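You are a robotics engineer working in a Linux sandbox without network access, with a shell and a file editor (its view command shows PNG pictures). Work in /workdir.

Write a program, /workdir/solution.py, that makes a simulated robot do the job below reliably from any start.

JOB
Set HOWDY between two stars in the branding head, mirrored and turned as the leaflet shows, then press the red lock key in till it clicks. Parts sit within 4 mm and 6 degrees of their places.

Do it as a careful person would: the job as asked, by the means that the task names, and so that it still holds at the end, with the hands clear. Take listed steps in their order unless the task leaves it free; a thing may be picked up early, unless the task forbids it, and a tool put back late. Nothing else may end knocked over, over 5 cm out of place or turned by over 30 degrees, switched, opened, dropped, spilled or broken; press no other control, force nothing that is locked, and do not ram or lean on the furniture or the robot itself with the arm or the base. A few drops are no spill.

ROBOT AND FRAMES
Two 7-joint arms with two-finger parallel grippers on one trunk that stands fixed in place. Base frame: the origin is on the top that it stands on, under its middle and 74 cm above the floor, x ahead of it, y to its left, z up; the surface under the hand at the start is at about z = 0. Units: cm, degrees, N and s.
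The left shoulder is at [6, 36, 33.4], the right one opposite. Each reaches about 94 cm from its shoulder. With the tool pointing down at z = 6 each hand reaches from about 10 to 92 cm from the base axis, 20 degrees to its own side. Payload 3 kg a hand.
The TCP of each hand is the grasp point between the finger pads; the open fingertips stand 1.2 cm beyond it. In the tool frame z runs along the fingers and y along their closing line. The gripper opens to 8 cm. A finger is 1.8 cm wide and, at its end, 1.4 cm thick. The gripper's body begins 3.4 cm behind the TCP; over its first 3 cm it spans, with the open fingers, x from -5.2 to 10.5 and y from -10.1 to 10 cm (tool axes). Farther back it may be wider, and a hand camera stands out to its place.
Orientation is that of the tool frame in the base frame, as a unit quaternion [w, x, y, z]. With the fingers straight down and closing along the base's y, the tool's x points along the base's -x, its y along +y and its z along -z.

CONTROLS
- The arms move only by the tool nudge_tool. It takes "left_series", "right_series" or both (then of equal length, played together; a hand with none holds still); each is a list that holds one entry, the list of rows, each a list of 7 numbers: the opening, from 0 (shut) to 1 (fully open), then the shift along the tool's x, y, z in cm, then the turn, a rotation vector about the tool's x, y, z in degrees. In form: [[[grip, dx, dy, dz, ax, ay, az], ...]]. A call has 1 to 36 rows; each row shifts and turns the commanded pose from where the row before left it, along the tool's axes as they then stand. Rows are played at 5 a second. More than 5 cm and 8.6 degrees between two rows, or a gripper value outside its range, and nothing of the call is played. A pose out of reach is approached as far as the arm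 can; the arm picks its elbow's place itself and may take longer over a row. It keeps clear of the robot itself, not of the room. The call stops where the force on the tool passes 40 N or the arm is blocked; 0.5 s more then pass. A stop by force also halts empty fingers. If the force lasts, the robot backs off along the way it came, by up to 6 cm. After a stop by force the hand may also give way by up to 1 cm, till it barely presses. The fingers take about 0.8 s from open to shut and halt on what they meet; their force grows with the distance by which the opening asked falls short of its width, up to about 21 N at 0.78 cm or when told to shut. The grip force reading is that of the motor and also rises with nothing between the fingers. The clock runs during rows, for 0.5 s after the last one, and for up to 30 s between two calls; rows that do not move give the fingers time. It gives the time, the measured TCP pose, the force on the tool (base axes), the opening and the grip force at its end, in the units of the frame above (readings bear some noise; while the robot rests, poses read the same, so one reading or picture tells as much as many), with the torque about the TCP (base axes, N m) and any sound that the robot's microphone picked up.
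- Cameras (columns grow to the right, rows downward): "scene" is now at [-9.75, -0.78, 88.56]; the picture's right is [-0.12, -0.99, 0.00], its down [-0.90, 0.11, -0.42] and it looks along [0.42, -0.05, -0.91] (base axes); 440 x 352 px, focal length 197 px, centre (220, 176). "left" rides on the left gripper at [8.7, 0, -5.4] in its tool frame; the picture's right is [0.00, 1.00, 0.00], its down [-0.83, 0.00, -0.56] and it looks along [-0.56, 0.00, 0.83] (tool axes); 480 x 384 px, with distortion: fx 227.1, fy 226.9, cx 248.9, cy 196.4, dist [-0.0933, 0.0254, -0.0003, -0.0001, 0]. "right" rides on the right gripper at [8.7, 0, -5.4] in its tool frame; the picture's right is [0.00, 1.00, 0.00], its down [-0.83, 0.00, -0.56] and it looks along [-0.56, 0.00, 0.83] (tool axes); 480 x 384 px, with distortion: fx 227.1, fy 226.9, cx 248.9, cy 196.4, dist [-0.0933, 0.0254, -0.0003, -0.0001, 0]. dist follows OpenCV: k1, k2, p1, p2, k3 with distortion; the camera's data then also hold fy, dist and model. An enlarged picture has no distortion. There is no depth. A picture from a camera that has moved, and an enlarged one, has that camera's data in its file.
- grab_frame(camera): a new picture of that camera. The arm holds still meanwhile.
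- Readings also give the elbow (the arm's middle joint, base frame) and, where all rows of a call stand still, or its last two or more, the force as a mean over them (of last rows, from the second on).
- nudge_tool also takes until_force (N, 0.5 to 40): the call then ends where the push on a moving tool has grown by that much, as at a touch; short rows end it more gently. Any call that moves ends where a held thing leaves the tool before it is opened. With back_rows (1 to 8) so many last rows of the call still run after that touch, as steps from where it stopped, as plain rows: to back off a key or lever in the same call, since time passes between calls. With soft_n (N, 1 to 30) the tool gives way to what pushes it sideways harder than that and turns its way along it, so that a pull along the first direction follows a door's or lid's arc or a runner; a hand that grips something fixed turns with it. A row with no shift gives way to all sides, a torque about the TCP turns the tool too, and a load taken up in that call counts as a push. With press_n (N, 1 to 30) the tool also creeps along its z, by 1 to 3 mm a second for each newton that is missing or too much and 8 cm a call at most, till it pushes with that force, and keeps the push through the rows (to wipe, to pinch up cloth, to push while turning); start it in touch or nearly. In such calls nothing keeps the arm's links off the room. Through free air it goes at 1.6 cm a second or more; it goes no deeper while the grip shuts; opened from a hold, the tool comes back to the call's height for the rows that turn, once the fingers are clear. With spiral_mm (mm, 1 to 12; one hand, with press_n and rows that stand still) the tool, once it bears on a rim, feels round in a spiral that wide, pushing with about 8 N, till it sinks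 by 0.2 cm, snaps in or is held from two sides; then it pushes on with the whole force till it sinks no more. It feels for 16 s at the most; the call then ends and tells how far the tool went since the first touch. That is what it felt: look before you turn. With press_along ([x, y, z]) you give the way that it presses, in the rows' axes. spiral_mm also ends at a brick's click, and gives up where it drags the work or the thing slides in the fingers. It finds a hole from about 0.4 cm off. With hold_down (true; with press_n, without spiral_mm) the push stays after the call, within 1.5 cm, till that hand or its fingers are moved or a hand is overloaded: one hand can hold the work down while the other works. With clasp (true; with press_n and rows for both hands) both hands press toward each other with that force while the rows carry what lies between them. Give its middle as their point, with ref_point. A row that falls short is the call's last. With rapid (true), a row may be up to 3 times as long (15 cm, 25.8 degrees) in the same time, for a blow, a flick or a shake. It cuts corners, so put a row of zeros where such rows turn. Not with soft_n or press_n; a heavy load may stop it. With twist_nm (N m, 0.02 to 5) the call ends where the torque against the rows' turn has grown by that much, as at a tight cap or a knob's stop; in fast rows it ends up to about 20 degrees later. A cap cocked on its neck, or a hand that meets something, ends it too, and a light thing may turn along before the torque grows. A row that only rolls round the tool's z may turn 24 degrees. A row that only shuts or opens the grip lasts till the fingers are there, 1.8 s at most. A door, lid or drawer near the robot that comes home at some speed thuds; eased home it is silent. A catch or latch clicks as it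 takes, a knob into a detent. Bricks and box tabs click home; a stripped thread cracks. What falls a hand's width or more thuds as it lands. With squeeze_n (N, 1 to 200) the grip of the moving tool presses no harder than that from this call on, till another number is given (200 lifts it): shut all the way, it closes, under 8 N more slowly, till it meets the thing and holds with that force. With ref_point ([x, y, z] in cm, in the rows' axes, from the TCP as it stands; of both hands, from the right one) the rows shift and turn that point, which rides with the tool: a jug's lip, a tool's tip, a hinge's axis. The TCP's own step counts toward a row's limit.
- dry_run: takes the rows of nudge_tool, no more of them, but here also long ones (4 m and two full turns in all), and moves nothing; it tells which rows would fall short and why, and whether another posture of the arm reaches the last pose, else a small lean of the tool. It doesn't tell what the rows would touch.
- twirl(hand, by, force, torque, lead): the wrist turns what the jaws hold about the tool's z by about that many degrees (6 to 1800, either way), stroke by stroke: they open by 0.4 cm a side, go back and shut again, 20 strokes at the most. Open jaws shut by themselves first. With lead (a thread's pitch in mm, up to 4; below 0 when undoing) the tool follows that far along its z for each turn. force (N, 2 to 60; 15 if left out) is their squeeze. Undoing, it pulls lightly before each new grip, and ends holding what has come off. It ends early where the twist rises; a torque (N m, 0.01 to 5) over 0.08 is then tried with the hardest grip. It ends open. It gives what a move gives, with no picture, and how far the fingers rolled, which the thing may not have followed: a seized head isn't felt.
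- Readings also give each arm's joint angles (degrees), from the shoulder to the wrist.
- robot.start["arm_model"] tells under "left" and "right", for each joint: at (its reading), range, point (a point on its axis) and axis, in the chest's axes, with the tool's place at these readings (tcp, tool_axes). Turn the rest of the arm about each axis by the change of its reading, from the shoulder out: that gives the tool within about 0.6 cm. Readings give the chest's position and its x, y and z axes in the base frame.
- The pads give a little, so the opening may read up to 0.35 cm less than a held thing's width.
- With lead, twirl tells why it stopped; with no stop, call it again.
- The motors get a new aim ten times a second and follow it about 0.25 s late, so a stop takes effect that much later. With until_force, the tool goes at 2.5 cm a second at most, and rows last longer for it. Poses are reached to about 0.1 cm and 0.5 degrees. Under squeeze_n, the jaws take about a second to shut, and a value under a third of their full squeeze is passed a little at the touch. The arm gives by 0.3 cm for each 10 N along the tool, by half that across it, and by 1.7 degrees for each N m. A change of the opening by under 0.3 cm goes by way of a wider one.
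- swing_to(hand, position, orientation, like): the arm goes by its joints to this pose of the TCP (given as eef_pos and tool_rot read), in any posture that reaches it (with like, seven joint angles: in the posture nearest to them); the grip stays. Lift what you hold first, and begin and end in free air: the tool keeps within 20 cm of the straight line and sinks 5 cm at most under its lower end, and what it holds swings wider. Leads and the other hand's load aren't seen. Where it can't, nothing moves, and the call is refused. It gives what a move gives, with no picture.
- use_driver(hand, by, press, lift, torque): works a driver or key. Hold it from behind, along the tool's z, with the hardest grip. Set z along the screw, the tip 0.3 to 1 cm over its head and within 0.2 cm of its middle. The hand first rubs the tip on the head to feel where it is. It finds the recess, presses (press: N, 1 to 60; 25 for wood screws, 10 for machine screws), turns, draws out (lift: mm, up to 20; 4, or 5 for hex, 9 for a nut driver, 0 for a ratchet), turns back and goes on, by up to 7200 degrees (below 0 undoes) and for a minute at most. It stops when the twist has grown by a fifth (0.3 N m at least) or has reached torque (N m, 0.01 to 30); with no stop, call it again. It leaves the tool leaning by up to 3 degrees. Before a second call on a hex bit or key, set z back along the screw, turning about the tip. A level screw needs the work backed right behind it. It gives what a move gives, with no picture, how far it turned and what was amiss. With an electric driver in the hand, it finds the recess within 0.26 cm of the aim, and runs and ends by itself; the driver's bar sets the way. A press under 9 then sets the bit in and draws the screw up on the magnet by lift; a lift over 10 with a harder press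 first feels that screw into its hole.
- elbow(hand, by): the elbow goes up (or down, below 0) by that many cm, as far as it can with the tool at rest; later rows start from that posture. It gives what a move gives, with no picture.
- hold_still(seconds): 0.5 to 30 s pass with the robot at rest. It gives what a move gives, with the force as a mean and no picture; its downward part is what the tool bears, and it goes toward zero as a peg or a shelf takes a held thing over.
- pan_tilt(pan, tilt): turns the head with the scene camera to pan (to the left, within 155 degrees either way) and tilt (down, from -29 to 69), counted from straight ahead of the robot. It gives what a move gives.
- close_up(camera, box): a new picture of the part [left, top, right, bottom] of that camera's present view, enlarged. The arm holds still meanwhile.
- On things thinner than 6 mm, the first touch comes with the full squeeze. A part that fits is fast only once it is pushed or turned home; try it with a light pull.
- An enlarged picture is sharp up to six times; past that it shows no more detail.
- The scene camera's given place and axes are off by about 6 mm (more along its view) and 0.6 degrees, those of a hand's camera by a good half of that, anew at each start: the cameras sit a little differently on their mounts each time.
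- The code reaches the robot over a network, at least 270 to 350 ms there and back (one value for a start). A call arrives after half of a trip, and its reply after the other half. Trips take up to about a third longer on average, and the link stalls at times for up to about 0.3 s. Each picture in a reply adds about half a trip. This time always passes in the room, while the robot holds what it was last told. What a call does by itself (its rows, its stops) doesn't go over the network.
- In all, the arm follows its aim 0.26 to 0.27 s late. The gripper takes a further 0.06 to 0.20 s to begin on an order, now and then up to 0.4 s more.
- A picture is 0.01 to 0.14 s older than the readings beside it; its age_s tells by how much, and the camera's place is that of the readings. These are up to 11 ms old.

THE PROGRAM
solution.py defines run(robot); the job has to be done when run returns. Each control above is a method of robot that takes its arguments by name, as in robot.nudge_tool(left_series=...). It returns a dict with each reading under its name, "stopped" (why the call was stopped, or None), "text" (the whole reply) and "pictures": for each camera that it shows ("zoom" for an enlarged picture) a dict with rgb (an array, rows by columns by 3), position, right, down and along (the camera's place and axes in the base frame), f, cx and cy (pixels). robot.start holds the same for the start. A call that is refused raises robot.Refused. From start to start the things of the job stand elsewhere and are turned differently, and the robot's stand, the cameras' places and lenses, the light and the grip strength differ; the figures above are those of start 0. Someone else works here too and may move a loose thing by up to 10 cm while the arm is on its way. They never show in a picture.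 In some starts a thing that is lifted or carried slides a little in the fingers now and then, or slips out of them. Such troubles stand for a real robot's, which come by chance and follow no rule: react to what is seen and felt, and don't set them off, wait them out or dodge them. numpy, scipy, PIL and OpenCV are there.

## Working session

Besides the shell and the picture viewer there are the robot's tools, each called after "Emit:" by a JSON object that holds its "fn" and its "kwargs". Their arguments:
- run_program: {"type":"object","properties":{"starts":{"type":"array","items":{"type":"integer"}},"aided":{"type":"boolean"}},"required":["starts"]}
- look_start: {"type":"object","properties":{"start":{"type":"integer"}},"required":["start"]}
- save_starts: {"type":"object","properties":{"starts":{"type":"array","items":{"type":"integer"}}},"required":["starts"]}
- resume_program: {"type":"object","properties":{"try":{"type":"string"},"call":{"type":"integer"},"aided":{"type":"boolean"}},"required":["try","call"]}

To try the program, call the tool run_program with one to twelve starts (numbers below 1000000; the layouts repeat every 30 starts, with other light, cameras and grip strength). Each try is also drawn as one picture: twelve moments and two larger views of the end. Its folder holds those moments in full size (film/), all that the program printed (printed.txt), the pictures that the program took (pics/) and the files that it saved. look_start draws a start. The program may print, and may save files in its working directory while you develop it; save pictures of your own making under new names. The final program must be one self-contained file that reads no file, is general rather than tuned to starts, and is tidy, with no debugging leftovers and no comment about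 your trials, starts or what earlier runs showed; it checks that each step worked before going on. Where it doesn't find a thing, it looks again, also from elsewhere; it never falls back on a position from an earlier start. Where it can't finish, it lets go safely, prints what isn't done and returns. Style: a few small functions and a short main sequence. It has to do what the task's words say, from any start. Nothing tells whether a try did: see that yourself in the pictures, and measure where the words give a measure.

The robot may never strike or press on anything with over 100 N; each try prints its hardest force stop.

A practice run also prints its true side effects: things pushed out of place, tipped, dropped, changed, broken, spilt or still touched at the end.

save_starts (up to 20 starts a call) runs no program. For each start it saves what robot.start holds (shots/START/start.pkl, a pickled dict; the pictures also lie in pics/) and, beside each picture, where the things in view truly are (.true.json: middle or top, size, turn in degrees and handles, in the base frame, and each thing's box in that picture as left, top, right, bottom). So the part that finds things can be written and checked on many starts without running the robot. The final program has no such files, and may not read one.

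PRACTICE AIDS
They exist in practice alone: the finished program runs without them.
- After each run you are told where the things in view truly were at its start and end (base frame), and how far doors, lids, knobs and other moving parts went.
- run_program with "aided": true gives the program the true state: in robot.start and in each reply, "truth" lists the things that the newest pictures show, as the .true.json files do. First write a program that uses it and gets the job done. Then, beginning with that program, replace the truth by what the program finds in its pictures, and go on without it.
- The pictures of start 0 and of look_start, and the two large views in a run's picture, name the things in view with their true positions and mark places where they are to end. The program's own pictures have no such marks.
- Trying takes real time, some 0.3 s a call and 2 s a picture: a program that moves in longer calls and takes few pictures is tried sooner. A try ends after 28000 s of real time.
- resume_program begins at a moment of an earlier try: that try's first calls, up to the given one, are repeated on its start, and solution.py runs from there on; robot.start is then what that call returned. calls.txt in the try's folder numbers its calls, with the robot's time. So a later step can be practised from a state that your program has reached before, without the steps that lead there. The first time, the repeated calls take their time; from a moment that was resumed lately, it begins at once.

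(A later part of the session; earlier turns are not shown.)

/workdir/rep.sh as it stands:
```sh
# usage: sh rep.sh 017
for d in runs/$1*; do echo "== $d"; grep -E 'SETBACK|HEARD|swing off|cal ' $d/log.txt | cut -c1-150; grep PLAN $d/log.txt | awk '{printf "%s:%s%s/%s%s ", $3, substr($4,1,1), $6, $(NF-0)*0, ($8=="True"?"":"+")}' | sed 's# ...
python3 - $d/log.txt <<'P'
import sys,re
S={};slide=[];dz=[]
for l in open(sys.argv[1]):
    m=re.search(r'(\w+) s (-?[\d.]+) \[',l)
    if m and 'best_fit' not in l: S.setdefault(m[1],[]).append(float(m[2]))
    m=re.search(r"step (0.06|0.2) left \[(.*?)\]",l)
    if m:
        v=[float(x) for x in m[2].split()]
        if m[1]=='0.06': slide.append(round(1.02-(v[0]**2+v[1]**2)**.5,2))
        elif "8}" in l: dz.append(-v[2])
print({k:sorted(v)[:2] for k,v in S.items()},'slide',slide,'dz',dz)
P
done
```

```bash
cd /workdir && cat p_look.py p_job.py dev_log.py
```

```text
# ---------------------------------------------------------------- looking about

SURE = 0.7
CAMERA_TILT = 34


def in_sight(bench, eyes, point):
    """Whether neither an arm's foot nor a tall thing stands between each eye and the point."""
    lines = np.linspace(eyes, point, 12)[:-1]
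    gaps = [box_distance(lines, *box) for box in bench.walls]
    for arm in bench.arms:
        gaps += [norm(lines - ball, axis=2) - radius for ball, radius in zip(arm.chain.balls(arm.home[None])[0, :6], RADII)]
    return np.min(gaps, (0, 1)) > 0


def aim_camera(bench, arms, point, yaws, tilt, distances):
    """Bring a camera to the easiest of these views of a point. Gives its arm and yaw, or None."""
    choices, options = lattice(yaws, distances), []
    for arm in arms:
        tools = np.array([shift(*point) @ tool_axes(yaw, CAMERA_TILT - tilt) @ shift(*-apply(arm.mount, [(0, 0, far)])[0])
                          for yaw, far in choices])
        postures, costs = arm.postures(tools)
        costs += choices[:, 1] / 15 + 1.5 * arm.parked
        costs[~in_sight(bench, (tools @ arm.mount)[:, :3, 3], point)] = np.inf
        options += [(cost, arm, yaw, posture) for cost, (yaw, _), posture in zip(costs, choices, postures)]
    cost, arm, yaw, posture = min(options, key=lambda option: option[0])
    if np.isinf(cost):
        return None
    arm.swing(posture)
    return arm, yaw


def overview(bench):
    """Pictures of the whole table from high above, from slightly other places each time."""
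    bench.walls[1:] = [(shift(70, 0, 13), (56, 200, 26))]
    views, aside = [], RANDOM.uniform(-3, 3)
    for arm in sorted(bench.arms, key=lambda arm: arm.parked):
        for y in np.array([48, 24, 0]) * arm.side + aside:
            tool = shift(36, y, 42) @ tool_axes(0, 28) @ shift(*-arm.mount[:3, 3])
            postures, costs = arm.postures(tool[None])
            if np.isfinite(costs[0]):
                arm.swing(postures[0])
                arm.set_grip(8)
                views += [arm.look((x, y, 1), 35) for x in (20, 43)]
    return views


def calibrate(bench, arm):
    """Find how the camera truly sits on the hand, and where the head is, from several views of the head."""
    middle, along, views = (bench.head @ shift(z=HEAD[2]))[:3, 3], bearing(bench.head[:, 0]), []
    for yaw, tilt, far in ((0, 35, 19), (45, 10, 38), (90, 20, 24), (135, 25, 32), (180, 35, 19)):
        if aim_camera(bench, [arm], middle, along + yaw + np.array([-10, 0, 10]), tilt, [far, far + 4]):
            views.append(arm.look(middle, 22))

    def place(numbers, view):
        moved = motion(numbers[:, 6:] @ np.eye(6)[[0, 1, 5]])
        return view.frame @ inv(motion(numbers[:, :6])) @ inv(view.frame) @ bench.head @ moved

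    spread = (0.3, 0.3, 0.6, 0.4, 0.4, 0.4, 0.5, 0.5, 2)
    numbers, scores = fit(views, outline('head'), place, spread, smears=(0.4, 0.2, *FINE), count=300)
    if len(views) < 3 or scores.min() < 0.5:
        raise Setback(f'the {arm.name} camera did not see the head where it was expected')
    bench.head = bench.head @ motion(numbers[0, 6:] @ np.eye(6)[[0, 1, 5]])
    arm.correction, arm.calibrated = arm.correction @ motion(numbers[0, :6]), True


def walk_round(bench, point):
    """Slanting close pictures of a point from one side after the other."""
    yaws = np.arange(0, 360, 30)
    while len(yaws) and (aimed := aim_camera(bench, bench.arms, point, yaws, 40, (20, 28, 40, 55))):
        arm, yaw = aimed
        yaws = yaws[np.abs((yaws - yaw + 180) % 360 - 180) > 50]
        yield arm.look(point, 8)


def guesses_at(views, point, kinds, hint):
    """Lists of guesses at what the pictures show at a point, the likeliest list first."""
    if hint:
        yield look_alikes(hint)
    if 'key' in kinds:
        yield any_way_round('key', point, [UPRIGHT, FACE_DOWN, *LYING[:2]])
    else:
        read = sorted((found for view in views for found in readings(view, point)), key=lambda found: -found[1])
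        yield look_alikes(best_fit(views, [part for part, _ in read[:8]])[0])


def inspect(bench, point, kinds, hint=None):
    """The part near a point, or None. One whose face shows from no side is taken for one of these kinds."""
    views = []
    for view in walk_round(bench, point):
        views.append(view)
        for guesses in guesses_at(views, point, kinds, hint) if len(views) > 1 else []:
            part, score = best_fit(views, guesses)
            if score > SURE:
                return part
    hidden = [part for kind in set(kinds) for part in any_way_round(kind, point, [FACE_DOWN, *LYING[:2]])]
    part, score = best_fit(views, hidden) if len(views) > 1 else (None, 0)
    return part if score > SURE else None


def is_seated(views, kind, slot):
    """Whether the pictures show the top of such a part in that slot."""
    pieces = outline(kind)
    frame, score = fit_frame(views, pieces[pieces[:, 0, 2] > 0.9], slot, (0.15, 0.1, 0.15, 0, 0, 2))
    way, twist = gap(slot, frame)
    return score > 0.5 and norm(way[:2]) < 0.35 and abs(way[2]) < 0.5 and norm(twist) < 5


def head_in(views, head, spread):
    """The head's frame as the pictures show it near the given one."""
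    head, score = fit_frame(views, outline('head'), head, (spread, spread, 0, 0, 0, 4 * spread))
    if score < 0.45:
        raise Setback('the head is not where it was')
    return head


def check_row(bench):
    """Look at the head from two sides, and count the parts that sit in their slots."""
    middle, views = (bench.head @ shift(z=HEAD[2]))[:3, 3], []
    for yaws in ((60, 90, 120), (-20, 0, 20, 160, 180, 200)):
        if aimed := aim_camera(bench, bench.arms, middle, bearing(bench.head[:, 0]) + np.array(yaws), 20, [26, 32]):
            views.append(aimed[0].look(middle, 21))
    bench.head, bench.seated = head_in(views, bench.head, 0.4), []
    for kind in ORDER:
        if not is_seated(views, kind, bench.slots(kind)[0]):
            break
        bench.seated.append(kind)


def missing(bench):
    kinds = list(ORDER[len(bench.seated):])
    for part in bench.loose:
        if part.kind in kinds:
            kinds.remove(part.kind)
    return kinds


def is_new(bench, point, apart):
    row = [bench.row()] if bench.seated else []
    return all(norm((part.middle - point)[:2]) > apart for part in bench.loose) and all(box_distance(point, *box) > 0.3 for box in row)


def list_parts(bench, views):
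    """Read the standing types in the overview, then look closely at red and brassy spots till all is found."""
    found = [(point, excess, *read_face(view, shift(*point[:2], 2.7), 1.6)) for view in views
             for point, excess in spots(view) if bench.may_hold_part(point)]
    bench.loose, tried = [], []
    for *_, part, match in sorted(found, key=lambda spot: -spot[3]):
        if match > 0.84 and is_new(bench, part.middle, 1.6):
            bench.loose.append(part)
    for wanted, weights, least in (({'key'}, (0, 1, 0), 0.4), (set(STROKES), (0, -1, 1), 0.06)):
        def promise(spot):
            return spot[1] @ weights - 0.4 * (abs(spot[0][1] - bench.centre_line) > 45)

        for point, *_ in sorted((spot for spot in found if spot[1] @ weights > least), key=promise, reverse=True)[:12]:
            kinds = [kind for kind in missing(bench) if kind in wanted]
            if kinds and is_new(bench, point, 2.4) and all(norm(point - other) > 2 for other in tried):
                tried.append(point)
                part = inspect(bench, point - (0, 0, 0.6), kinds)
                if part and is_new(bench, part.middle, 1.3):
                    bench.loose.append(part)


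def survey(bench):
    """Find the head, the leaflet, the bare table, the parts already set and those still loose."""
    views = overview(bench)
    first_time = bench.head is None
    bench.head, bench.clutter = find_head(views), bare_table(views)
    if first_time:
        bench.centre_line = bench.head[1, 3]
    bench.walls[1:] = [(find_leaflet(views) @ turn('x', -27) @ shift(0, 5, 15), (46, 14, 34))]
    bench.walls += [(shift(50, bench.centre_line + side, 13), (40, 40, 26)) for side in (-80, 80)]
    for arm in sorted(bench.arms, key=lambda arm: arm.parked):
        if not arm.calibrated:
            calibrate(bench, arm)
    if not first_time:
        check_row(bench)
    list_parts(bench, views)


# ---------------------------------------------------------------- handling

def relocate(part, view, spread):
    """Correct a resting part's frame from a close picture."""
    frame, score = fit_frame([view], outline(part.kind), part.frame, (spread, spread, 0, 0, 0, 10 * spread))
    if score < 0.55:
        raise Setback(f'the {part.kind} is not where it was')
    part.frame = frame


def holds(arm):
    return arm.opening == 0 and arm.read('gripper_width') > 0.8


def take(part, way):
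    """Home in on the part by sight, grip it and lift it."""
    arm, width = way.arm, part.size[np.abs(way.grip[:3, 1]).argmax()]
    arm.swing(way.above_start)
    arm.set_grip(part.span(way.grip[:3, 1]) + PLAY)
    for spread, height in ((0.25, 3), (0.12, 1.5)):
        relocate(part, arm.look(part.middle, 7), spread)
        arm.settle(shift(z=height) @ part.frame @ way.grip, 0.1)
    arm.settle(part.frame @ way.grip, 0.1, step=0.4)
    if not -0.45 < arm.set_grip(0) - width < 0.2:
        arm.set_grip(arm.read('gripper_width') + PLAY)
        raise Setback(f'the fingers did not close on the {part.kind} as they should')
    arm.rise(HOVER)


def put_down(arm, tool):
    """Lower what the hand holds till it touches, near that frame of the tool, and let go."""
    if not holds(arm):
        raise Setback('the part slipped out of the fingers')
    if arm.move(shift(z=2.5) @ tool, until_force=4):
        arm.move(shift(z=-0.5) @ tool, 0.2, until_force=2.5)
    arm.release()


def in_hand(arm, part, grip):
    """The tool's frame in that of the part which it holds, as a picture shows it."""
    if not holds(arm):
        raise Setback(f'the {part.kind} slipped out of the fingers')
    tool = arm.tcp
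    expected = tool @ inv(grip)
    views = [arm.look(expected[:3, 3], 6)]
    for spread in (1, 3):
        frame, score = fit_frame(views, outline(part.kind), expected, spread * np.array([0.15, 0.08, 0.15, 0, 3, 0]), tool)
        if score > 0.55:
            return inv(frame) @ tool
    raise Setback(f'the {part.kind} does not sit in the fingers as it should')


def enter(arm, part, grip, entry):
    """Line the part up over the channel and lower it in."""
    for aside in (0, 0.07, -0.07, 0.14, -0.14):
        for _ in range(2):
            grip = in_hand(arm, part, grip)
            arm.settle(entry @ shift(0, aside, 2.8) @ grip)
        arm.move(entry @ shift(0, aside, 0.15) @ grip, 0.2, until_force=8)
        if (arm.tcp @ inv(grip))[2, 3] - entry[2, 3] < 0.45:
            return
        arm.rise(2)
    raise Setback(f'the {part.kind} does not go into the channel')


def seen_from_above(bench, arm, frame):
    """A frame that belongs to the head, as the camera of the hand above it shows it."""
    under = (arm.tcp @ arm.mount)[:3, 3] * (1, 1, 0) + (0, 0, HEAD[2])
    view = arm.look(0.4 * under + 0.6 * frame[:3, 3], 19)
    return head_in([view], bench.head, 0.1) @ inv(bench.head) @ frame


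def seat(bench, part, way):
    """Set the held part into the channel, slide it against the row and see that it sits there."""
    arm, slot = way.arm, seen_from_above(bench, way.arm, way.goal)
    spare = bench.head[:3, 0] * 0.6 * (part.kind != 'key')
    enter(arm, part, way.grip, shift(*spare) @ slot)
    if spare.any():
        arm.move(shift(*-1.7 * spare) @ arm.tcp, 0.06, until_force=2.5)
    arm.release()
    if not is_seated([arm.look(slot[:3, 3], 7)], part.kind, slot):
        raise Setback(f'the {part.kind} does not sit in its slot')


def carry(bench, part, way, last):
    """Bring the part to its slot or to a stop on the way there; put it back if that fails."""
    take(part, way)
    try:
        way.arm.swing(way.above_goal)
        if last:
            seat(bench, part, way)
        else:
            put_down(way.arm, way.goal @ way.grip)
            part.frame = settled(part, way.goal)
    except Setback:
        if holds(way.arm):
            way.arm.rise_to(way.goal[2, 3] + HOVER)
            way.arm.swing(way.above_start)
            put_down(way.arm, part.frame @ way.grip)
        raise


def set_next(bench):
    """Set the next part of the row; one that lies badly is first stood up or moved to a better place."""
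    kind = ORDER[len(bench.seated)]
    part = next((part for part in bench.loose if part.kind == kind), None)
    for _ in range(6):
        seen = part and inspect(bench, part.middle, [kind], part)
        if not seen or seen.kind != kind:
            raise Setback(f'the {kind} was not found')
        part.frame = seen.frame
        way, last = next_carry(bench, part)
        carry(bench, part, way, last)
        if last:
            bench.loose.remove(part)
            bench.seated.append(kind)
            return
    raise Setback(f'the {kind} could not be stood up')


def lock(bench):
    """Press on the key with the shut fingertips, harder and harder, till it clicks."""
    check_row(bench)
    if len(bench.seated) < len(ORDER):
        raise Setback('the row is not complete')
    top = bench.slots('key')[0] @ shift(z=1.7)
    tools = np.array([top @ tool_axes(yaw) @ shift(z=-FINGERTIP) for yaw in range(0, 360, 90)])
    options = [(cost + arm.parked, arm, posture, tool) for arm in bench.arms
               for posture, cost, tool in zip(*arm.postures(tools, HOVER), tools)]
    _, arm, posture, tool = min(options, key=lambda option: option[0])
    arm.swing(posture)
    arm.set_grip(0)
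    tool = seen_from_above(bench, arm, tool)
    arm.settle(shift(z=0.8) @ tool)
    for force in (8, 8, 10):
        arm.move(shift(z=-1.5) @ tool, 0.1, until_force=force)
        if clicked(bench):
            break
    arm.rise(HOVER)
    if not clicked(bench):
        raise Setback('the key did not click')


def clicked(bench):
    return any(word in arm.sounds for arm in bench.arms for word in ('snap', 'click'))


def clear_hands(bench):
    """Let go, lift both hands out of the work and park them."""
    for arm in bench.arms:
        if not arm.parked:
            arm.rise_to(37 if bench.head is None else 14)
    for arm in sorted(bench.arms, key=lambda arm: -arm.side * arm.tcp[1, 3]):
        if not arm.parked:
            arm.swing(arm.home)


def run(robot):
    bench = Bench(robot)
    for _ in range(12):
        try:
            clear_hands(bench)
            survey(bench)
            while len(bench.seated) < len(ORDER):
                set_next(bench)
            lock(bench)
            break
        except Setback as setback:
            print('Looking again, since', setback)
    clear_hands(bench)
    print('Done.' if clicked(bench) else f'Not done: {ORDER[len(bench.seated):]} not set, key not locked.')


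# ---- dev only
import pickle, time, traceback
np.set_printoptions(precision=2,suppress=True,linewidth=170)
LOG=open('log.txt','w'); SHEET=[]; STATE={}; KEEP=[]
def log(*a):
    print('%5.0f'%max([x.state['time'] for x in STATE['b'].arms] if 'b' in STATE else [0]),*a,file=LOG,flush=True)
def overlay(v,kind,frame,text):
    im=v.picture['rgb'].copy(); P=outline(kind) if isinstance(kind,str) else kind
    facing=(P[:,2:]*(apply(inv(frame),[v.eye])-P[:,0])[:,None]).sum(2).max(1)>0
    for u in np.clip(v.project(apply(frame,P[facing,0])),-999,999): cv2.circle(im,tuple(np.round(u*8).astype(int).tolist()),12,(0,255,255),-1,cv2.LINE_AA,3)
    im=cv2.resize(im,(260,208),interpolation=cv2.INTER_AREA); cv2.putText(im,text,(3,14),0,.45,(255,255,0),1,cv2.LINE_AA); SHEET.append(im)
def wrap(name,after=None,before=None,owner=None):
    f=getattr(owner,name) if owner else globals()[name]
    def g(*a,**k):
        if before: before(*a,**k)
        r=f(*a,**k)
        if after: after(r,*a,**k)
        return r
    setattr(owner,name,g) if owner else globals().__setitem__(name,g)
def who():
    return [s.name for s in traceback.extract_stack() if s.name not in('g','who','<lambda>','<listcomp>','ff','refined')][-1]
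def ff(r,views,kind,frame,spread,*a,**k):
    w=who()
    if w=='best_fit': return
    g=gap(frame,r[0]); log('  ',w,'s %.2f'%r[1],g[0],g[1].round(1),'#%d'%len(SHEET)); overlay(views[-1],kind,r[0],'%d %s %.2f'%(len(SHEET),w,r[1]))
    KEEP.append((w,[(v.picture,v.arm.correction) for v in views],kind,frame,spread,a,r))
def bf(r,views,guesses):
    log('   best_fit',len(views),len(guesses),r[0].kind,'s %.2f'%r[1],r[0].middle,r[0].frame[2,:3].round(),'%.0f'%bearing(r[0].frame[:,0]),'#%d'%len(SHEET))
    overlay(views[-1],r[0].kind,r[0].frame,'%d insp %.2f'%(len(SHEET),r[1]))
    KEEP.append(('best_fit',[(v.picture,v.arm.correction) for v in views],[(g.kind,g.frame) for g in guesses],(r[0].kind,r[0].frame,r[1])))
def cal(r,views,_,place,spread,**k):
    if len(spread)==9:
        log('cal',r[0][0],r[1]); KEEP.append(('cal',[(v.picture,v.arm.correction) for v in views],STATE['b'].head,r))
        for v in views[::4]: overlay(v,'head',place(r[0],v)[0],'%d cal'%len(SHEET))
wrap('fit_frame',ff); wrap('best_fit',bf); wrap('fit',cal)
wrap('__init__',lambda r,b,robot:STATE.update(b=b),owner=Bench)
wrap('overview',lambda r,b:KEEP.append(('tiles',[(v.picture,v.arm.name) for v in r])))
wrap('list_parts',lambda r,b,v:log('parts',[(p.kind,*p.middle[:2].round(1).tolist(),round(p.frame[2,2])) for p in b.loose],'seated',len(b.seated),'head',b.head[:2,3],'%.1f'%bearing(b.head[:,0])))
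wrap('next_carry',lambda r,b,p:log('PLAN',p.kind,r[0].arm.name,'cost %.1f'%r[0].cost,'last',r[1],r[0].goal[:3,3],'lean %.0f'%np.degrees(np.arcsin((p.frame@r[0].grip)[2,0])),'grip',r[0].grip[:3,3],r[0].above_start.round()))
def mv(r,a,goal,step=3,**k):
    if a.state['stopped'] or step<0.3: log('     move',a.name,k,'step',step,'left',goal[:3,3]-a.tcp[:3,3],'F',a.read('wrist_force'),str(a.state['stopped'])[:40],a.state.get('heard') or '')
wrap('move',mv,owner=Arm)
wrap('set_grip',lambda r,a,o:log('     grip',r) if o==0 else 0,owner=Arm)
wrap('call',lambda r,a,c,**k:log('HEARD',c,a.state['heard']) if a.state.get('heard') else 0,owner=Arm)
wrap('__init__',lambda r,s,*a:log('SETBACK',*a),owner=Setback)
def sw(r,a,goal):
    d=np.abs(a.joints-goal).max()
    if d>15: log('   swing off by %.0f'%d,a.joints.round(),goal.round())
wrap('swing',sw,owner=Arm)
_run=run
def run(robot):
    t0=time.time()
    try: _run(robot)
    except Exception: print(traceback.format_exc()[-900:])
    print('real %.0f s, sim %.0f s'%(time.time()-t0,max(a.state['time'] for a in STATE['b'].arms)))
    for n in range(0,len(SHEET),36):
        I=SHEET[n:n+36]; I=I+[I[0]*0]*(-len(I)%6); cv2.imwrite('sheet%d.jpg'%(n//36),np.vstack([np.hstack(I[i:i+6]) for i in range(0,len(I),6)])[...,::-1])
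    for k in KEEP:
        for pic,_ in k[1]:
            if isinstance(pic['rgb'],np.ndarray) and pic['rgb'].ndim==3: pic['rgb']=cv2.imencode('.jpg',pic['rgb'],[1,95])[1]
    pickle.dump(KEEP,open('keep.pkl','wb'))
```

```bash
cd /workdir && cat p_see.py p_fit.py p_survey.py; cat t_lib.py
```

```text
# ---------------------------------------------------------------- pictures

def given_frame(picture):
    frame = shift(*picture['position'])
    axes = np.column_stack([picture[axis] for axis in ('right', 'down', 'along')])
    frame[:3, :3] = Rotation.from_matrix(axes).as_matrix()
    return frame


def blur(image, pixels):
    return cv2.GaussianBlur(image, (0, 0), pixels)


def sample(image, pixels):
    return cv2.remap(image, pixels.astype(np.float32), None, cv2.INTER_LINEAR, borderMode=cv2.BORDER_REPLICATE)


class View:
    """A picture with its camera's frame. Its tones are lightness, redness and yellowness on a log scale."""

    def __init__(self, picture, arm):
        self.picture, self.arm, self.given, self.focal = picture, arm, given_frame(picture), picture['f']
        self.centre = np.array([picture['cx'], picture['cy']]) - 0.5
        self.grey = picture['rgb'][..., :2].mean(2).astype(np.float32)
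        red, green, blue = cv2.split(np.log(picture['rgb'].astype(np.float32) + 10))
        self.tones = cv2.merge([green, red - green, green - blue])
        self.fields = {}

    @property
    def frame(self):
        return self.given @ self.arm.correction

    @property
    def eye(self):
        return self.frame[:3, 3]

    def project(self, points):
        local = (points - self.eye) @ self.frame[:3, :3]
        return self.centre + self.focal * local[..., :2] / np.maximum(local[..., 2:], 0.1)

    def inset(self, points):
        """How many pixels the points lie inside the picture's border."""
        pixels = self.project(points)
        return np.minimum(pixels, self.grey.shape[::-1] - pixels).min(-1)

    def meet(self, pixel, height):
        """The point at that height which a pixel shows."""
        ray = self.frame[:3, :3] @ [*(pixel - self.centre) / self.focal, 1]
        return self.eye + ray * (height - self.eye[2]) / ray[2]

    def scale(self, point):
        """Pixels to a cm at a point."""
        return self.focal / ((point - self.eye) @ self.frame[:3, 2])

    def flatten(self, plane, size, scale):
        """The lightness of a square of the plane's x and y, seen straight on; rows run along y."""
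        steps = (np.arange(size) - (size - 1) / 2) / scale
        points = apply(plane, np.dstack([*np.meshgrid(steps, steps), np.zeros((size, size))]))
        return sample(blur(self.grey, 0.4 * self.scale(plane[:3, 3]) / scale), self.project(points))

    def edges(self, pixels):
        """The picture's edges, smeared so wide, as vectors at twice the angle of their normals."""
        if pixels not in self.fields:
            down, right = np.gradient(blur(self.tones * np.float32((1, 1.5, 1.5)), 1.1), axis=(0, 1))
            field = np.dstack([(right ** 2 - down ** 2).sum(2), (2 * right * down).sum(2)])
            strength = np.sqrt((right ** 2 + down ** 2).sum(2, keepdims=True)) + 1e-6
            self.fields[pixels] = blur(field / strength / (strength + 0.06), pixels) * float(np.hypot(1, pixels / 1.6))
        return self.fields[pixels]


# ---------------------------------------------------------------- faces of the types

ROUND = np.column_stack([np.cos(np.linspace(0, 2 * np.pi, 41)), np.sin(np.linspace(0, 2 * np.pi, 41))])
TOP = 0.673
STROKES = dict(
    Y=[[(-0.463, TOP), (0, 0), (0.463, TOP)], [(0, 0), (0, -TOP)]],
    D=[[(0.539, TOP), *ROUND[10:31] * (0.654, TOP) + (0.115, 0), (0.539, -TOP), (0.539, TOP)]],
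    W=[[(-0.938, TOP), (-0.47, -TOP), (0, 0.4), (0.47, -TOP), (0.938, TOP)]],
    O=[ROUND * (0.687, TOP)],
    H=[[(-0.614, TOP), (-0.614, -TOP)], [(0.614, TOP), (0.614, -TOP)], [(-0.614, 0), (0.614, 0)]],
    A=[[(-0.76, -TOP), (0, TOP), (0.76, -TOP)], [(-0.5, -0.22), (0.5, -0.22)]],
    E=[[(-0.39, TOP), (0.39, TOP), (0.39, -TOP), (-0.39, -TOP)], [(0.39, 0), (-0.23, 0)]],
    L=[[(0.339, TOP), (0.339, -TOP), (-0.339, -TOP)]],
    star=[])
STAR = ROUND[:40:4, ::-1] * np.tile([[0.928], [0.446]], (5, 1)) - (0, 0.087)
FACE_SIZE, FACE_SCALE = 37, 12


def draw_face(kind, angle=0, scale=120, size=370):
    """A type's face, turned by an angle: its letter and its whole area, each as a picture of 0 and 1."""
    def pixels(points):
        return np.round(np.array(points) @ turn('z', angle)[:2, :2].T * scale + (size - 1) / 2).astype(np.int32)

    letter, area = np.zeros((2, size, size), np.float32)
    cv2.fillPoly(letter, [pixels(STAR)], float(kind == 'star'))
    cv2.polylines(letter, [pixels(stroke) for stroke in STROKES[kind]], False, 1, round(0.31 * scale))
    cv2.fillPoly(area, [pixels(CORNERS * (WIDTHS[kind] / 2 - 0.08, 0.92))], 1)
    return letter, area


@cache
def face_patterns(step):
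    """For every kind and every so many degrees: the label, the letter's pattern and the face's area."""
    labels = list(product(STROKES, range(0, 360, step)))
    small = np.array([[cv2.resize(image, (FACE_SIZE, FACE_SIZE), interpolation=cv2.INTER_AREA)
                       for image in draw_face(*label)] for label in labels])
    areas = (small[:, 1] > 0.5).reshape(len(labels), -1).astype(np.float32)
    letters = np.array([blur(letter, 0.6).ravel() for letter in small[:, 0]])
    letters = (letters - (letters * areas).sum(1, keepdims=True) / areas.sum(1, keepdims=True)) * areas
    return labels, letters / norm(letters, axis=1, keepdims=True), areas


def read_face(view, plane, reach, step=10):
    """The type whose face lies in the plane within reach of its middle, and how well it matches."""
    labels, letters, areas = face_patterns(step)
    slack = round(reach * FACE_SCALE)
    flat = view.flatten(plane, FACE_SIZE + 2 * slack, FACE_SCALE)
    patches = sliding_window_view(flat, (FACE_SIZE, FACE_SIZE)).reshape(-1, FACE_SIZE ** 2)
    count, sums = areas.sum(1), patches @ areas.T
    spread = patches ** 2 @ areas.T - sums ** 2 / count
    scores = patches @ letters.T / np.sqrt(spread + 0.02 * sums ** 2 / count + count)
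    place, label = np.unravel_index(scores.argmax(), scores.shape)
    y, x = (np.array(divmod(place, 2 * slack + 1)) - slack) / FACE_SCALE
    kind, angle = labels[label]
    return Part(kind, plane @ shift(x, y, -1.12) @ turn('z', angle)), scores.max()



# ---------------------------------------------------------------- fitting shapes to pictures

FINE = (0.1, 0.05, 0.03)
KEY_LEVELS = [(-1.7, (0.3, 0.1)), (-1, 0), (1.48, 0), (1.7, 0.22)]


def solid_edges(size, levels):
    """The edges of a block that is inset so much at each height, as both ends and both faces' normals."""
    rings = np.array([np.c_[CORNERS * (size[:2] / 2 - inset), np.full(4, z)] for z, inset in levels])
    ahead, lid = np.roll(rings, -1, 1), np.tile((0, 0, 1), (1, 4, 1))
    sides = np.cross(ahead[:-1] - rings[:-1], rings[1:] - rings[:-1])
    faces = np.vstack([-lid, sides, lid])
    edges = np.vstack([np.stack([rings, ahead, faces[:-1], faces[1:]], 2),
                       np.stack([rings[:-1], rings[1:], sides, np.roll(sides, 1, 1)], 2)])
    return list(edges.reshape(-1, 4, 3))


def flat_edges(corners, z):
    return [[(*a, z), (*b, z), (0, 0, 1), (0, 0, 1)] for a, b in zip(corners, np.roll(corners, 1, 0))]


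@cache
def outline(kind):
    """The edges of a thing in short pieces: each with its middle, its extent and its two faces' normals."""
    if kind == 'head':
        edges = solid_edges(HEAD, [(0, 0), (HEAD[2], 0)]) + flat_edges(CORNERS * (7.58, 1.11), HEAD[2])
    elif kind == 'key':
        edges = solid_edges(Part(kind, UPRIGHT).size, KEY_LEVELS)
    else:
        edges = solid_edges(Part(kind, UPRIGHT).size, [(-1.15, 0), (1, 0)])
        letter = draw_face(kind)[0].astype(np.uint8)
        for line in cv2.findContours(letter, cv2.RETR_LIST, cv2.CHAIN_APPROX_NONE)[0]:
            edges += flat_edges((cv2.approxPolyDP(line, 2.5, True)[:, 0] - (len(letter) - 1) / 2) / 120, 1.15)
    pieces = []
    for start, end, *normals in np.array(edges):
        count = int(np.ceil(norm(end - start) / (0.6 if kind == 'head' else 0.3)))
        pieces += [(start + (end - start) * (k + 0.5) / count, (end - start) / count, *normals) for k in range(count)]
    return np.array(pieces)


def edge_scorer(view, pieces, frame, smear):
    """A function that tells how well a thing's edges lie on the picture's, for many frames near the given one."""
    facing = (pieces[:, 2:] * (apply(inv(frame), [view.eye]) - pieces[:, 0])[:, None]).sum(2).max(1) > 0
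    points, extents = np.swapaxes(pieces[facing & (view.inset(apply(frame, pieces[:, 0])) > 3), :2], 0, 1)
    along = (view.project(apply(frame, points + extents)) - view.project(apply(frame, points))) @ (1, 1j)
    doubled = -along ** 2 / (np.abs(along) * np.abs(along).sum() + 1e-9)
    weights = np.column_stack([doubled.real, doubled.imag]).ravel()
    field = view.edges(np.clip(round(smear * view.scale(frame[:3, 3])), 1, 30))

    def score(frames):
        if len(points) < 8:
            return np.zeros(len(frames))
        return sample(field, view.project(apply(frames, points))).reshape(len(frames), -1) @ weights
    return score


def fit(views, pieces, place, spread, smears=(0.2, *FINE), count=160):
    """The numbers for which place(numbers, view) lays a thing's edges best on the pictures', and each one's score."""
    spread = np.array(spread, float)
    trials = RANDOM.normal(size=(count, len(spread)))
    mean = np.zeros((1, len(spread)))
    for smear in smears:
        scorers = [(edge_scorer(view, pieces, place(mean * spread, view)[0], smear), view) for view in views]
        for _ in range(len(spread)):
            scores = np.mean([score(place(trials * spread, view)) for score, view in scorers], 0)
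            best = trials[np.argsort(0.004 * (trials ** 2).sum(1) - scores)[:count // 7]]
            mean = best.mean(0, keepdims=True)
            scatter = 1.5 * np.cov(best.T) + (smear / 4) ** 2 * np.eye(len(spread))
            trials = RANDOM.multivariate_normal(mean[0], scatter, count)
    return mean * spread, np.array([score(place(mean * spread, view))[0] for score, view in scorers])


def fit_frame(views, pieces, frame, spread, axes=UPRIGHT, **options):
    """A thing's frame, searched for by shifts and turns of about that spread in those axes, and its score."""
    pivot = shift(*frame[:3, 3] - axes[:3, 3]) @ axes
    free = np.eye(6)[np.nonzero(spread)]

    def place(numbers, _=None):
        return pivot @ motion(numbers @ free) @ inv(pivot) @ frame

    numbers, scores = fit(views, pieces, place, free @ spread, **options)
    return place(numbers)[0], scores.mean()


def best_fit(views, guesses):
    """Of several guesses at a part, the one that fits the pictures best, set on its floor, and its score."""
    def refined(parts, *spread, seen=views, **options):
        fits = [(part.kind, *fit_frame(seen, outline(part.kind), part.frame, spread, **options)) for part in parts]
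        return [(Part(kind, frame), score) for kind, frame, score in sorted(fits, key=lambda found: -found[2])]

    if len(guesses) > 12:
        guesses = [part for part, _ in refined(guesses, 0.5, 0.5, 0.3, 0, 0, 8, smears=(0.25, 0.12), count=70)[:6]]
    part, _ = refined(guesses, 0.3, 0.3, 0.3, 0, 0, 4)[0]
    floor = FLOORS[np.abs(part.middle[2] - part.height / 2 - FLOORS).argmin()]
    part, _ = refined([part.on(floor)], 0.15, 0.15, 0, 0, 0, 1.5, smears=FINE)[0]
    return part, np.mean([refined([part], 0.05, 0.05, 0, 0, 0, 0, seen=[view], smears=FINE)[0][1] for view in views])


def look_alikes(part):
    """The part, and the part turned so that its letter looks the same on another body."""
    angles = dict(star=range(0, 360, 72), O=(0, 90)).get(part.kind, [0])
    middle = shift(y=-0.087 * (part.kind == 'star'))
    return [Part(part.kind, part.frame @ middle @ turn('z', angle) @ inv(middle)) for angle in angles]


def readings(view, point):
    """The types whose faces a picture may show near a point, on top or on a side, and how well they match."""
    found = [read_face(view, shift(*point[:2], point[2] + 1.1), 1.4)]
    for yaw in bearing(view.eye - point) + np.arange(-48, 49, 12):
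        part, match = read_face(view, shift(*point) @ turn('z', yaw) @ turn('y', 90) @ shift(z=1.1), 1.4, 90)
        middle = view.meet(view.project(part.middle), part.height / 2 + 0.3)
        found.append((Part(part.kind, shift(*middle - part.middle) @ part.frame), match))
    return found


def any_way_round(kind, point, attitudes):
    return [Part(kind, shift(*point) @ turn('z', yaw) @ attitude).on(0.3)
            for attitude in attitudes for yaw in range(0, 360, 20)]

# ---------------------------------------------------------------- survey of the table

def map_cells(height):
    return np.dstack([*np.indices(MAP_SHAPE) / MAP_SCALE + MAP_CORNER[:, None, None], np.full(MAP_SHAPE, height)])


def mosaic(views, images, height):
    """A map of the table at a height, each cell from the picture that has it nearest to its middle."""
    cells = map_cells(height)
    insets = np.array([view.inset(cells) for view in views])
    layers = np.array([sample(image, view.project(cells)) for view, image in zip(views, images)])
    return layers[(insets.argmax(0), *np.indices(MAP_SHAPE))] * (insets.max(0) > 0)[..., None]


def find_shape(tones, patches, angles):
    """The frame on a map at which rectangles (x, y, length, width, weights of the tones) fit best."""
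    best, half = (-np.inf, None), 26 * MAP_SCALE
    padded = cv2.copyMakeBorder(tones, half, half, half, half, cv2.BORDER_CONSTANT)
    for angle in angles:
        pattern = np.zeros((2 * half + 1, 2 * half + 1, 3), np.float32)
        for x, y, length, width, weights in patches:
            corners = ((x, y) + CORNERS * (length, width) / 2) @ turn('z', angle)[:2, :2].T
            cv2.fillPoly(pattern, [np.round(corners[:, ::-1] * MAP_SCALE + half).astype(np.int32)], weights)
        scores = cv2.matchTemplate(padded, pattern, cv2.TM_CCORR) / np.abs(pattern).sum()
        cell = np.unravel_index(scores.argmax(), scores.shape)
        if scores.max() > best[0]:
            best = scores.max(), shift(*MAP_CORNER + np.divide(cell, MAP_SCALE)) @ turn('z', angle)
    return best[1]


def level_tones(view):
    return blur(view.tones, 1.2) - np.median(view.tones[::4, ::4], (0, 1))


def find_head(views):
    """The head is a dark block with a red handle."""
    tones = np.clip(mosaic(views, map(level_tones, views), HEAD[2]), np.float32((-0.1, -0.4, -0.4)), 0.4)
    shape = [(0, 0, 20.4, 8, (0, 1, 1)), (0, 0, *HEAD[:2], (-1, -0.6, -0.6)), (0, 13.2, 2.4, 9, (0, 2, 0))]
    rough = find_shape(tones, shape, range(0, 360, 15))
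    return find_shape(tones, shape, bearing(rough[:, 0]) + np.arange(-8, 9, 2))


def find_leaflet(views):
    """The middle of the front edge of the leaflet, which is pale and stands at the back."""
    tones = np.clip(mosaic(views, map(level_tones, views), 0), -0.5, 0.5)
    tones[:(42 - MAP_CORNER[0]) * MAP_SCALE] = 0
    shape = [(0, 0.3, 48, 3.6, (-0.5, 1, 0)), (0, 1.1, 42, 2, (0.5, -1, 0))]
    return find_shape(tones, shape, range(-106, -73, 2))


def larger_than(mask, area):
    """The connected pieces of a map that cover more than so many square cm."""
    pieces, _ = label(mask)
    return mask & (np.bincount(pieces.ravel()) > area * MAP_SCALE ** 2)[pieces]


def bare_table(views):
    """A map of how far each cell is from any sharp edge, with boards and the like filled in."""
    slopes = np.full(MAP_SHAPE, -1.0)
    for view in views:
        smooth = blur(view.tones, 1.6) * np.float32((1, 2.5, 1.5))
        slope = cv2.dilate(np.hypot(*np.gradient(smooth, axis=(0, 1))).max(2), np.ones((3, 3)))
        cells = map_cells(BOARD_TOP)
        slopes = np.maximum(slopes, np.where(view.inset(cells) > 0, sample(slope, view.project(cells)), -1))
    taken = larger_than((slopes > 0.05) | (slopes < 0), 2.5)
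    table = larger_than(distance_transform_edt(~taken) > MAP_SCALE, 300)
    return distance_transform_edt(np.pad(table, 1))[1:-1, 1:-1] / MAP_SCALE + table


def spots(view):
    """Points at which something of a type's size stands out, each with its excess of the three tones."""
    middle = view.meet(np.array(view.grey.shape[::-1]) / 2, 2)
    scale = view.scale(middle)
    coded = np.clip(128 + 60 * level_tones(view), 0, 255).astype(np.uint8)
    excess = (coded.astype(np.float32) - cv2.medianBlur(coded, round(3 * scale) * 2 + 1)) / 60
    odd = blur(norm(excess * np.float32((0.6, 1.5, 1.5)), axis=2), 0.55 * scale)
    peaks = np.argwhere((odd == cv2.dilate(odd, np.ones((round(2 * scale),) * 2))) & (odd > 0.16))
    excess = blur(excess, 0.45 * scale)
    return [(view.meet(peak[::-1], 2), excess[tuple(peak)]) for peak in peaks]

exec(''.join(open(f).read() for f in('p_geo.py','p_arm.py','p_things.py','p_see.py','p_fit.py','p_survey.py','p_plan.py','p_look.py','p_job.py','dev_truth.py')))
import pickle,glob,time,sys
from types import SimpleNamespace as NS
LAY=pickle.load(open('layouts.pkl','rb'))
def tiles():
    for f in sorted(glob.glob('runs/00[689]*/data.pkl')+glob.glob('runs/01[01]*/data.pkl')):
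        d=pickle.load(open(f,'rb')); n=int(f.split('start')[1].split('/')[0])
        yield n,[View(e['pic'],NS(correction=np.eye(4))) for e in d['log'] if e['tag']=='tile'],LAY[n%30]

CAL=pickle.load(open('cal0.pkl','rb'))
def closeups():
    for f in sorted(glob.glob('runs/00[89]*/data.pkl')):
        d=pickle.load(open(f,'rb')); G={}
        for e in d['log']:
            if e['tag']!='tile' and (f,e['hand']) in CAL:
                t=e['tag'][1]; G.setdefault((t['name'],tuple(t['centre']),e['hand']),(t,[]))[1].append((e['tag'][0],View(e['pic'],NS(correction=CAL[f,e['hand']]))))
        for k,(t,V) in G.items(): yield f,k[2],t,V
def overlay(v,kind,frame,size=224):
    im=v.picture['rgb'].copy(); P=outline(kind)
    facing=(P[:,2:]*(apply(inv(frame),[v.eye])-P[:,0])[:,None]).sum(2).max(1)>0
    for u in v.project(apply(frame,P[facing,0])): cv2.circle(im,tuple(np.round(u*8).astype(int)),14,(0,255,255),-1,cv2.LINE_AA,3)
    return cv2.resize(im,(size*5//4,size),interpolation=cv2.INTER_AREA)
def sheet(I,c,out='pics/a.png'):
    I=I+[I[0]*0]*(-len(I)%c); cv2.imwrite(out,np.vstack([np.hstack(I[i:i+c]) for i in range(0,len(I),c)])[...,::-1])
```

```bash
cd /workdir && sh rep.sh 017 2>&1 | cut -c1-220
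```

```text
== runs/017_start104
   80 cal [ 0.19 -0.02  0.63 -0.04  0.22  0.   -0.23 -0.02  0.07] [0.85 0.82 0.86 0.82 0.85]
  118 cal [-0.11 -0.2  -0.86  0.05 -0.15 -0.03  0.05  0.07 -0.2 ] [0.82 0.83 0.85 0.83 0.83]
  363 SETBACK the D was not found
  424    swing off by 17 [ 40.  -0.  15. 139.  -4.  55. -13.] [ 57.  -1.  -2. 139.  -5.  55. -12.]
  510 SETBACK the D was not found
  571    swing off by 17 [ 39.  -1.  15. 139.  -4.  55. -13.] [ 57.  -1.  -2. 139.  -5.  55. -12.]
  654 SETBACK the D was not found
  715    swing off by 17 [ 39.  -0.  15. 139.  -4.  55. -13.] [ 57.  -1.  -2. 139.  -5.  55. -12.]
  997 SETBACK swing_to was refused: it found no way there; nothing moved
 1060    swing off by 17 [ 40.  -0.  15. 139.  -4.  55. -13.] [ 57.  -1.  -2. 139.  -5.  55. -12.]
 1124 SETBACK swing_to was refused: it found no way there; nothing moved
 1185    swing off by 17 [ 39.  -1.  15. 139.  -4.  55. -13.] [ 57.  -1.  -2. 139.  -5.  55. -12.]
 1248 SETBACK swing_to was refused: it found no way there; nothing moved
 1306    swing off by 17 [ 40.  -0.  15. 139.  -4.  56. -13.] [ 57.  -1.  -2. 139.  -5.  55. -12.]
 1369 SETBACK swing_to was refused: it found no way there; nothing moved
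 1430    swing off by 21 [ 29.  -1.  24. 139.   7.  54.  19.] [ 50.  -1.   3. 139.   7.  55.  19.]
 1432    swing off by 27 [ 30.  -0.  25. 139.  -4.  55. -13.] [ 57.  -1.  -2. 139.  -5.  55. -12.]
 1451    swing off by 16 [  27.   -2.   17.  157.    4.   30. -170.] [  42.   -2.    1.  157.    3.   30. -169.]
 1496 SETBACK swing_to was refused: it found no way there; nothing moved
 1557    swing off by 21 [ 29.  -1.  24. 139.   7.  55.  18.] [ 50.  -1.   3. 139.   7.  55.  19.]
 1560    swing off by 27 [ 30.  -1.  24. 139.  -4.  55. -13.] [ 57.  -1.  -2. 139.  -5.  55. -12.]
 1578    swing off by 15 [  27.   -2.   16.  158.    4.   30. -170.] [  42.   -2.    1.  157.    3.   30. -169.]
 1624 SETBACK swing_to was refused: it found no way there; nothing moved
 1685    swing off by 21 [ 29.  -1.  24. 139.   7.  55.  18.] [ 50.  -1.   3. 139.   7.  55.  19.]
 1688    swing off by 27 [ 30.  -0.  24. 139.  -4.  55. -13.] [ 57.  -1.  -2. 139.  -5.  55. -12.]
 1707    swing off by 16 [  27.   -2.   17.  157.    4.   31. -170.] [  42.   -2.    1.  157.    3.   31. -169.]
 1751 SETBACK swing_to was refused: it found no way there; nothing moved
 1813    swing off by 17 [ 40.  -0.  15. 139.  -4.  55. -13.] [ 57.  -1.  -2. 139.  -5.  55. -12.]
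 1875 SETBACK swing_to was refused: it found no way there; nothing moved
 1934    swing off by 20 [ 30.  -1.  24. 139.   7.  55.  18.] [ 50.  -1.   3. 139.   7.  55.  19.]
 1937    swing off by 26 [ 30.  -1.  24. 139.  -4.  55. -13.] [ 57.  -1.  -2. 139.  -5.  55. -12.]
 1954    swing off by 15 [  28.   -2.   16.  158.    4.   30. -170.] [  42.   -2.    1.  158.    3.   30. -169.]
 2000 SETBACK swing_to was refused: it found no way there; nothing moved
star:l2.1 Y:l1.4 D:r1.3+ D:r4.1+ 
{'relocate': [0.68, 0.73], 'head_in': [0.73, 0.76], 'in_hand': [0.87, 0.97], 'is_seated': [0.2, 0.21]} slide [0.22, 0.37] dz [0.04, -0.01]
== runs/017_start117
   85 cal [-0.02 -0.19 -0.53  0.41 -0.15  0.03 -0.52 -0.77  1.  ] [0.88 0.89 0.88 0.81 0.85]
  121 cal [ 0.41  0.34  0.1  -0.09  0.17 -0.03  0.03  0.07 -0.12] [0.89 0.87 0.86 0.82 0.84]
  240 SETBACK the star slipped out of the fingers
  537 SETBACK the D slipped out of the fingers
  750 SETBACK the D does not sit in its slot
 1028    swing off by 18 [ 56.   1.  12. 154.  -8.  36. -18.] [ 73.   1.  -5. 154.  -8.  36. -18.]
 1302 HEARD nudge_tool snap
star:r1.7 star:r1.7 Y:r1.8 D:r1.1 D:r2.1 W:l2.9 O:l2.4 H:l1.7 star:r2.9+ star:l1.6 key:l1.6 
{'relocate': [1.01, 1.02], 'head_in': [0.72, 0.8], 'is_seated': [0.24, 0.25], 'in_hand': [0.82, 0.84]} slide [0.24, 0.74, 0.49, 0.12, 0.23, 0.35, 0.38] dz [0.05, -0.11, -0.13, 0.04, -0.06, -0.06, -0.02, -0.09]
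== runs/017_start118
   89 cal [ 0.4  -0.19  0.55 -0.15 -0.01 -0.03 -0.26  0.52 -0.05] [0.85 0.83 0.86 0.81 0.86]
  128 cal [ 0.21  0.27  0.01 -0.22 -0.34 -0.04 -0.03 -0.11 -0.3 ] [0.85 0.87 0.86 0.84 0.86]
  202 SETBACK swing_to was refused: it found no way there; nothing moved
  262    swing off by 22 [ 30.   2.  25. 136.   6.  55.  21.] [ 52.   2.   4. 136.   7.  55.  21.]
  414 SETBACK swing_to was refused: it found no way there; nothing moved
  477    swing off by 22 [ 30.   2.  25. 136.   6.  55.  22.] [ 52.   2.   4. 136.   7.  55.  21.]
  629 SETBACK swing_to was refused: it found no way there; nothing moved
  690    swing off by 18 [ 41.   2.  16. 136.  -4.  56. -10.] [ 59.   2.  -2. 136.  -4.  56. -11.]
  771 SETBACK swing_to was refused: it found no way there; nothing moved
  836    swing off by 18 [ 40.   2.  16. 136.  -4.  56. -10.] [ 59.   2.  -2. 136.  -4.  56. -11.]
  917 SETBACK swing_to was refused: it found no way there; nothing moved
  979    swing off by 21 [ 31.   2.  24. 136.   6.  55.  22.] [ 52.   2.   4. 136.   7.  55.  21.]
 1065 SETBACK swing_to was refused: it found no way there; nothing moved
 1124    swing off by 18 [ 41.   2.  16. 136.  -4.  56. -10.] [ 59.   2.  -2. 136.  -4.  56. -11.]
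 1204 SETBACK swing_to was refused: it found no way there; nothing moved
 1272    swing off by 19 [ 40.   2.  17. 136.  -4.  56. -10.] [ 59.   2.  -2. 136.  -4.  56. -11.]
 1354 SETBACK swing_to was refused: it found no way there; nothing moved
 1417    swing off by 18 [ 40.   2.  16. 136.  -4.  56. -10.] [ 59.   2.  -2. 136.  -4.  56. -11.]
 1500 SETBACK swing_to was refused: it found no way there; nothing moved
 1566    swing off by 17 [ 41.   2.  16. 136.  -4.  56. -10.] [ 59.   2.  -2. 136.  -4.  56. -11.]
 1634 SETBACK swing_to was refused: it found no way there; nothing moved
 1692    swing off by 18 [ 40.   2.  16. 136.  -5.  56. -10.] [ 59.   2.  -2. 136.  -4.  56. -11.]
 1773 SETBACK swing_to was refused: it found no way there; nothing moved
 1834    swing off by 22 [ 30.   2.  25. 136.   6.  55.  21.] [ 52.   2.   4. 136.   7.  55.  21.]
 1927 SETBACK swing_to was refused: it found no way there; nothing moved

{'head_in': [0.84, 0.84], 'is_seated': [0.22, 0.22]} slide [] dz []
== runs/017_start123
   88 cal [ 0.15  0.22 -0.84  0.   -0.28 -0.02  0.08  0.37 -1.1 ] [0.87 0.88 0.87 0.82 0.86]
  135 cal [ 0.06  0.32  0.09  0.   -0.22 -0.02 -0.1  -0.04 -0.3 ] [0.86 0.89 0.86 0.81 0.84]
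  166    swing off by 19 [ 35.   0. -25. 156. -14.  22.  83.] [ 16.   1.  -6. 156. -15.  22.  84.]
  714 SETBACK the H does not sit in its slot
 1031 SETBACK the star does not go into the channel
 1281 SETBACK the star does not go into the channel
 1468 SETBACK the star does not go into the channel
 1689 HEARD nudge_tool snap
star:l2.1+ star:l3.0 Y:l0.7+ Y:r2.9 D:l6.0+ D:l3.3 W:r2.9 O:r1.9 H:r1.5 H:r1.0 star:l5.7+ star:l2.9 H:r1.7 star:r3.0 star:r2.9 star:r2.9 key:r1.5 
{'relocate': [0.89, 0.99], 'head_in': [0.53, 0.69], 'in_hand': [0.79, 0.79], 'is_seated': [0.24, 0.25]} slide [0.3, 0.43, 0.34, 0.69, 0.78, 0.4, 0.07, 0.9, 0.13] dz [-0.04, -0.13, -0.01, -0.05, -0.04, 0.12, 0.06, 2.26, 2
== runs/017_start135
   90 cal [ 0.22  0.02 -0.4   0.46 -0.27 -0.03  0.08 -0.21  0.18] [0.84 0.86 0.86 0.82 0.86]
  126 cal [-0.17 -0.03 -0.13 -0.2  -0.11 -0.06 -0.06  0.09 -0.12] [0.84 0.85 0.86 0.8  0.84]
  233 SETBACK swing_to was refused: it found no way there; nothing moved
  850 SETBACK swing_to was refused: it found no way there; nothing moved
 1018 SETBACK swing_to was refused: it found no way there; nothing moved
 1180 SETBACK swing_to was refused: it found no way there; nothing moved
 1339 SETBACK swing_to was refused: it found no way there; nothing moved
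 1501 SETBACK swing_to was refused: it found no way there; nothing moved
 1669 SETBACK swing_to was refused: it found no way there; nothing moved
 1829 SETBACK swing_to was refused: it found no way there; nothing moved
 1989 SETBACK swing_to was refused: it found no way there; nothing moved
 2151 SETBACK swing_to was refused: it found no way there; nothing moved
 2307 SETBACK swing_to was refused: it found no way there; nothing moved
 2470 SETBACK swing_to was refused: it found no way there; nothing moved
star:r3.3+ star:r2.2 Y:r2.0 D:l1.5+ D:l2.4+ D:l2.7 W:r3.0 O:r2.1 H:r1.8 star:r3.2+ star:r3.3+ star:r3.2+ star:r3.2+ star:r3.2+ star:r3.3+ star:r3.2+ star:r3.3+ star:r3.2+ star:r3.3+ 
{'head_in': [0.73, 0.73], 'is_seated': [0.2, 0.23], 'relocate': [0.94, 0.99], 'in_hand': [0.81, 0.85]} slide [0.78, 0.98, 0.38, 0.4, 0.86, 0.97] dz [0.04, -0.04, 0.1, 0.06, 0.14, -0.04]
== runs/017_start136
   85 cal [ 0.07 -0.2   0.35  0.12 -0.4  -0.04 -0.04 -0.02 -0.13] [0.86 0.86 0.88 0.82 0.86]
  117 cal [ 0.08 -0.14  0.39 -0.37 -0.02 -0.   -0.05  0.05  0.29] [0.87 0.88 0.87 0.85 0.86]
  329 SETBACK the right hand stopped short
  436 SETBACK the right hand stopped short
  603 SETBACK the right hand stopped short
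  771 SETBACK the right hand stopped short
  873 SETBACK the right hand stopped short
 1040 SETBACK the right hand stopped short
 1211 SETBACK the right hand stopped short
 1376 SETBACK the right hand stopped short
 1543 SETBACK the right hand stopped short
 1650 SETBACK the right hand stopped short
 1812 SETBACK the right hand stopped short
 1915 SETBACK the right hand stopped short
star:r2.0 Y:r1.4 D:r1.8 D:r1.9 D:r2.5 D:r2.5 D:r1.8 D:r2.5 D:r2.5 D:r2.5 D:r2.5 D:r1.9 D:r2.5 D:r1.9 
{'relocate': [1.04, 1.11], 'head_in': [0.81, 0.81], 'in_hand': [0.91, 0.97], 'is_seated': [0.2, 0.2]} slide [0.61, 0.88] dz [-0.01, 0.05]
```

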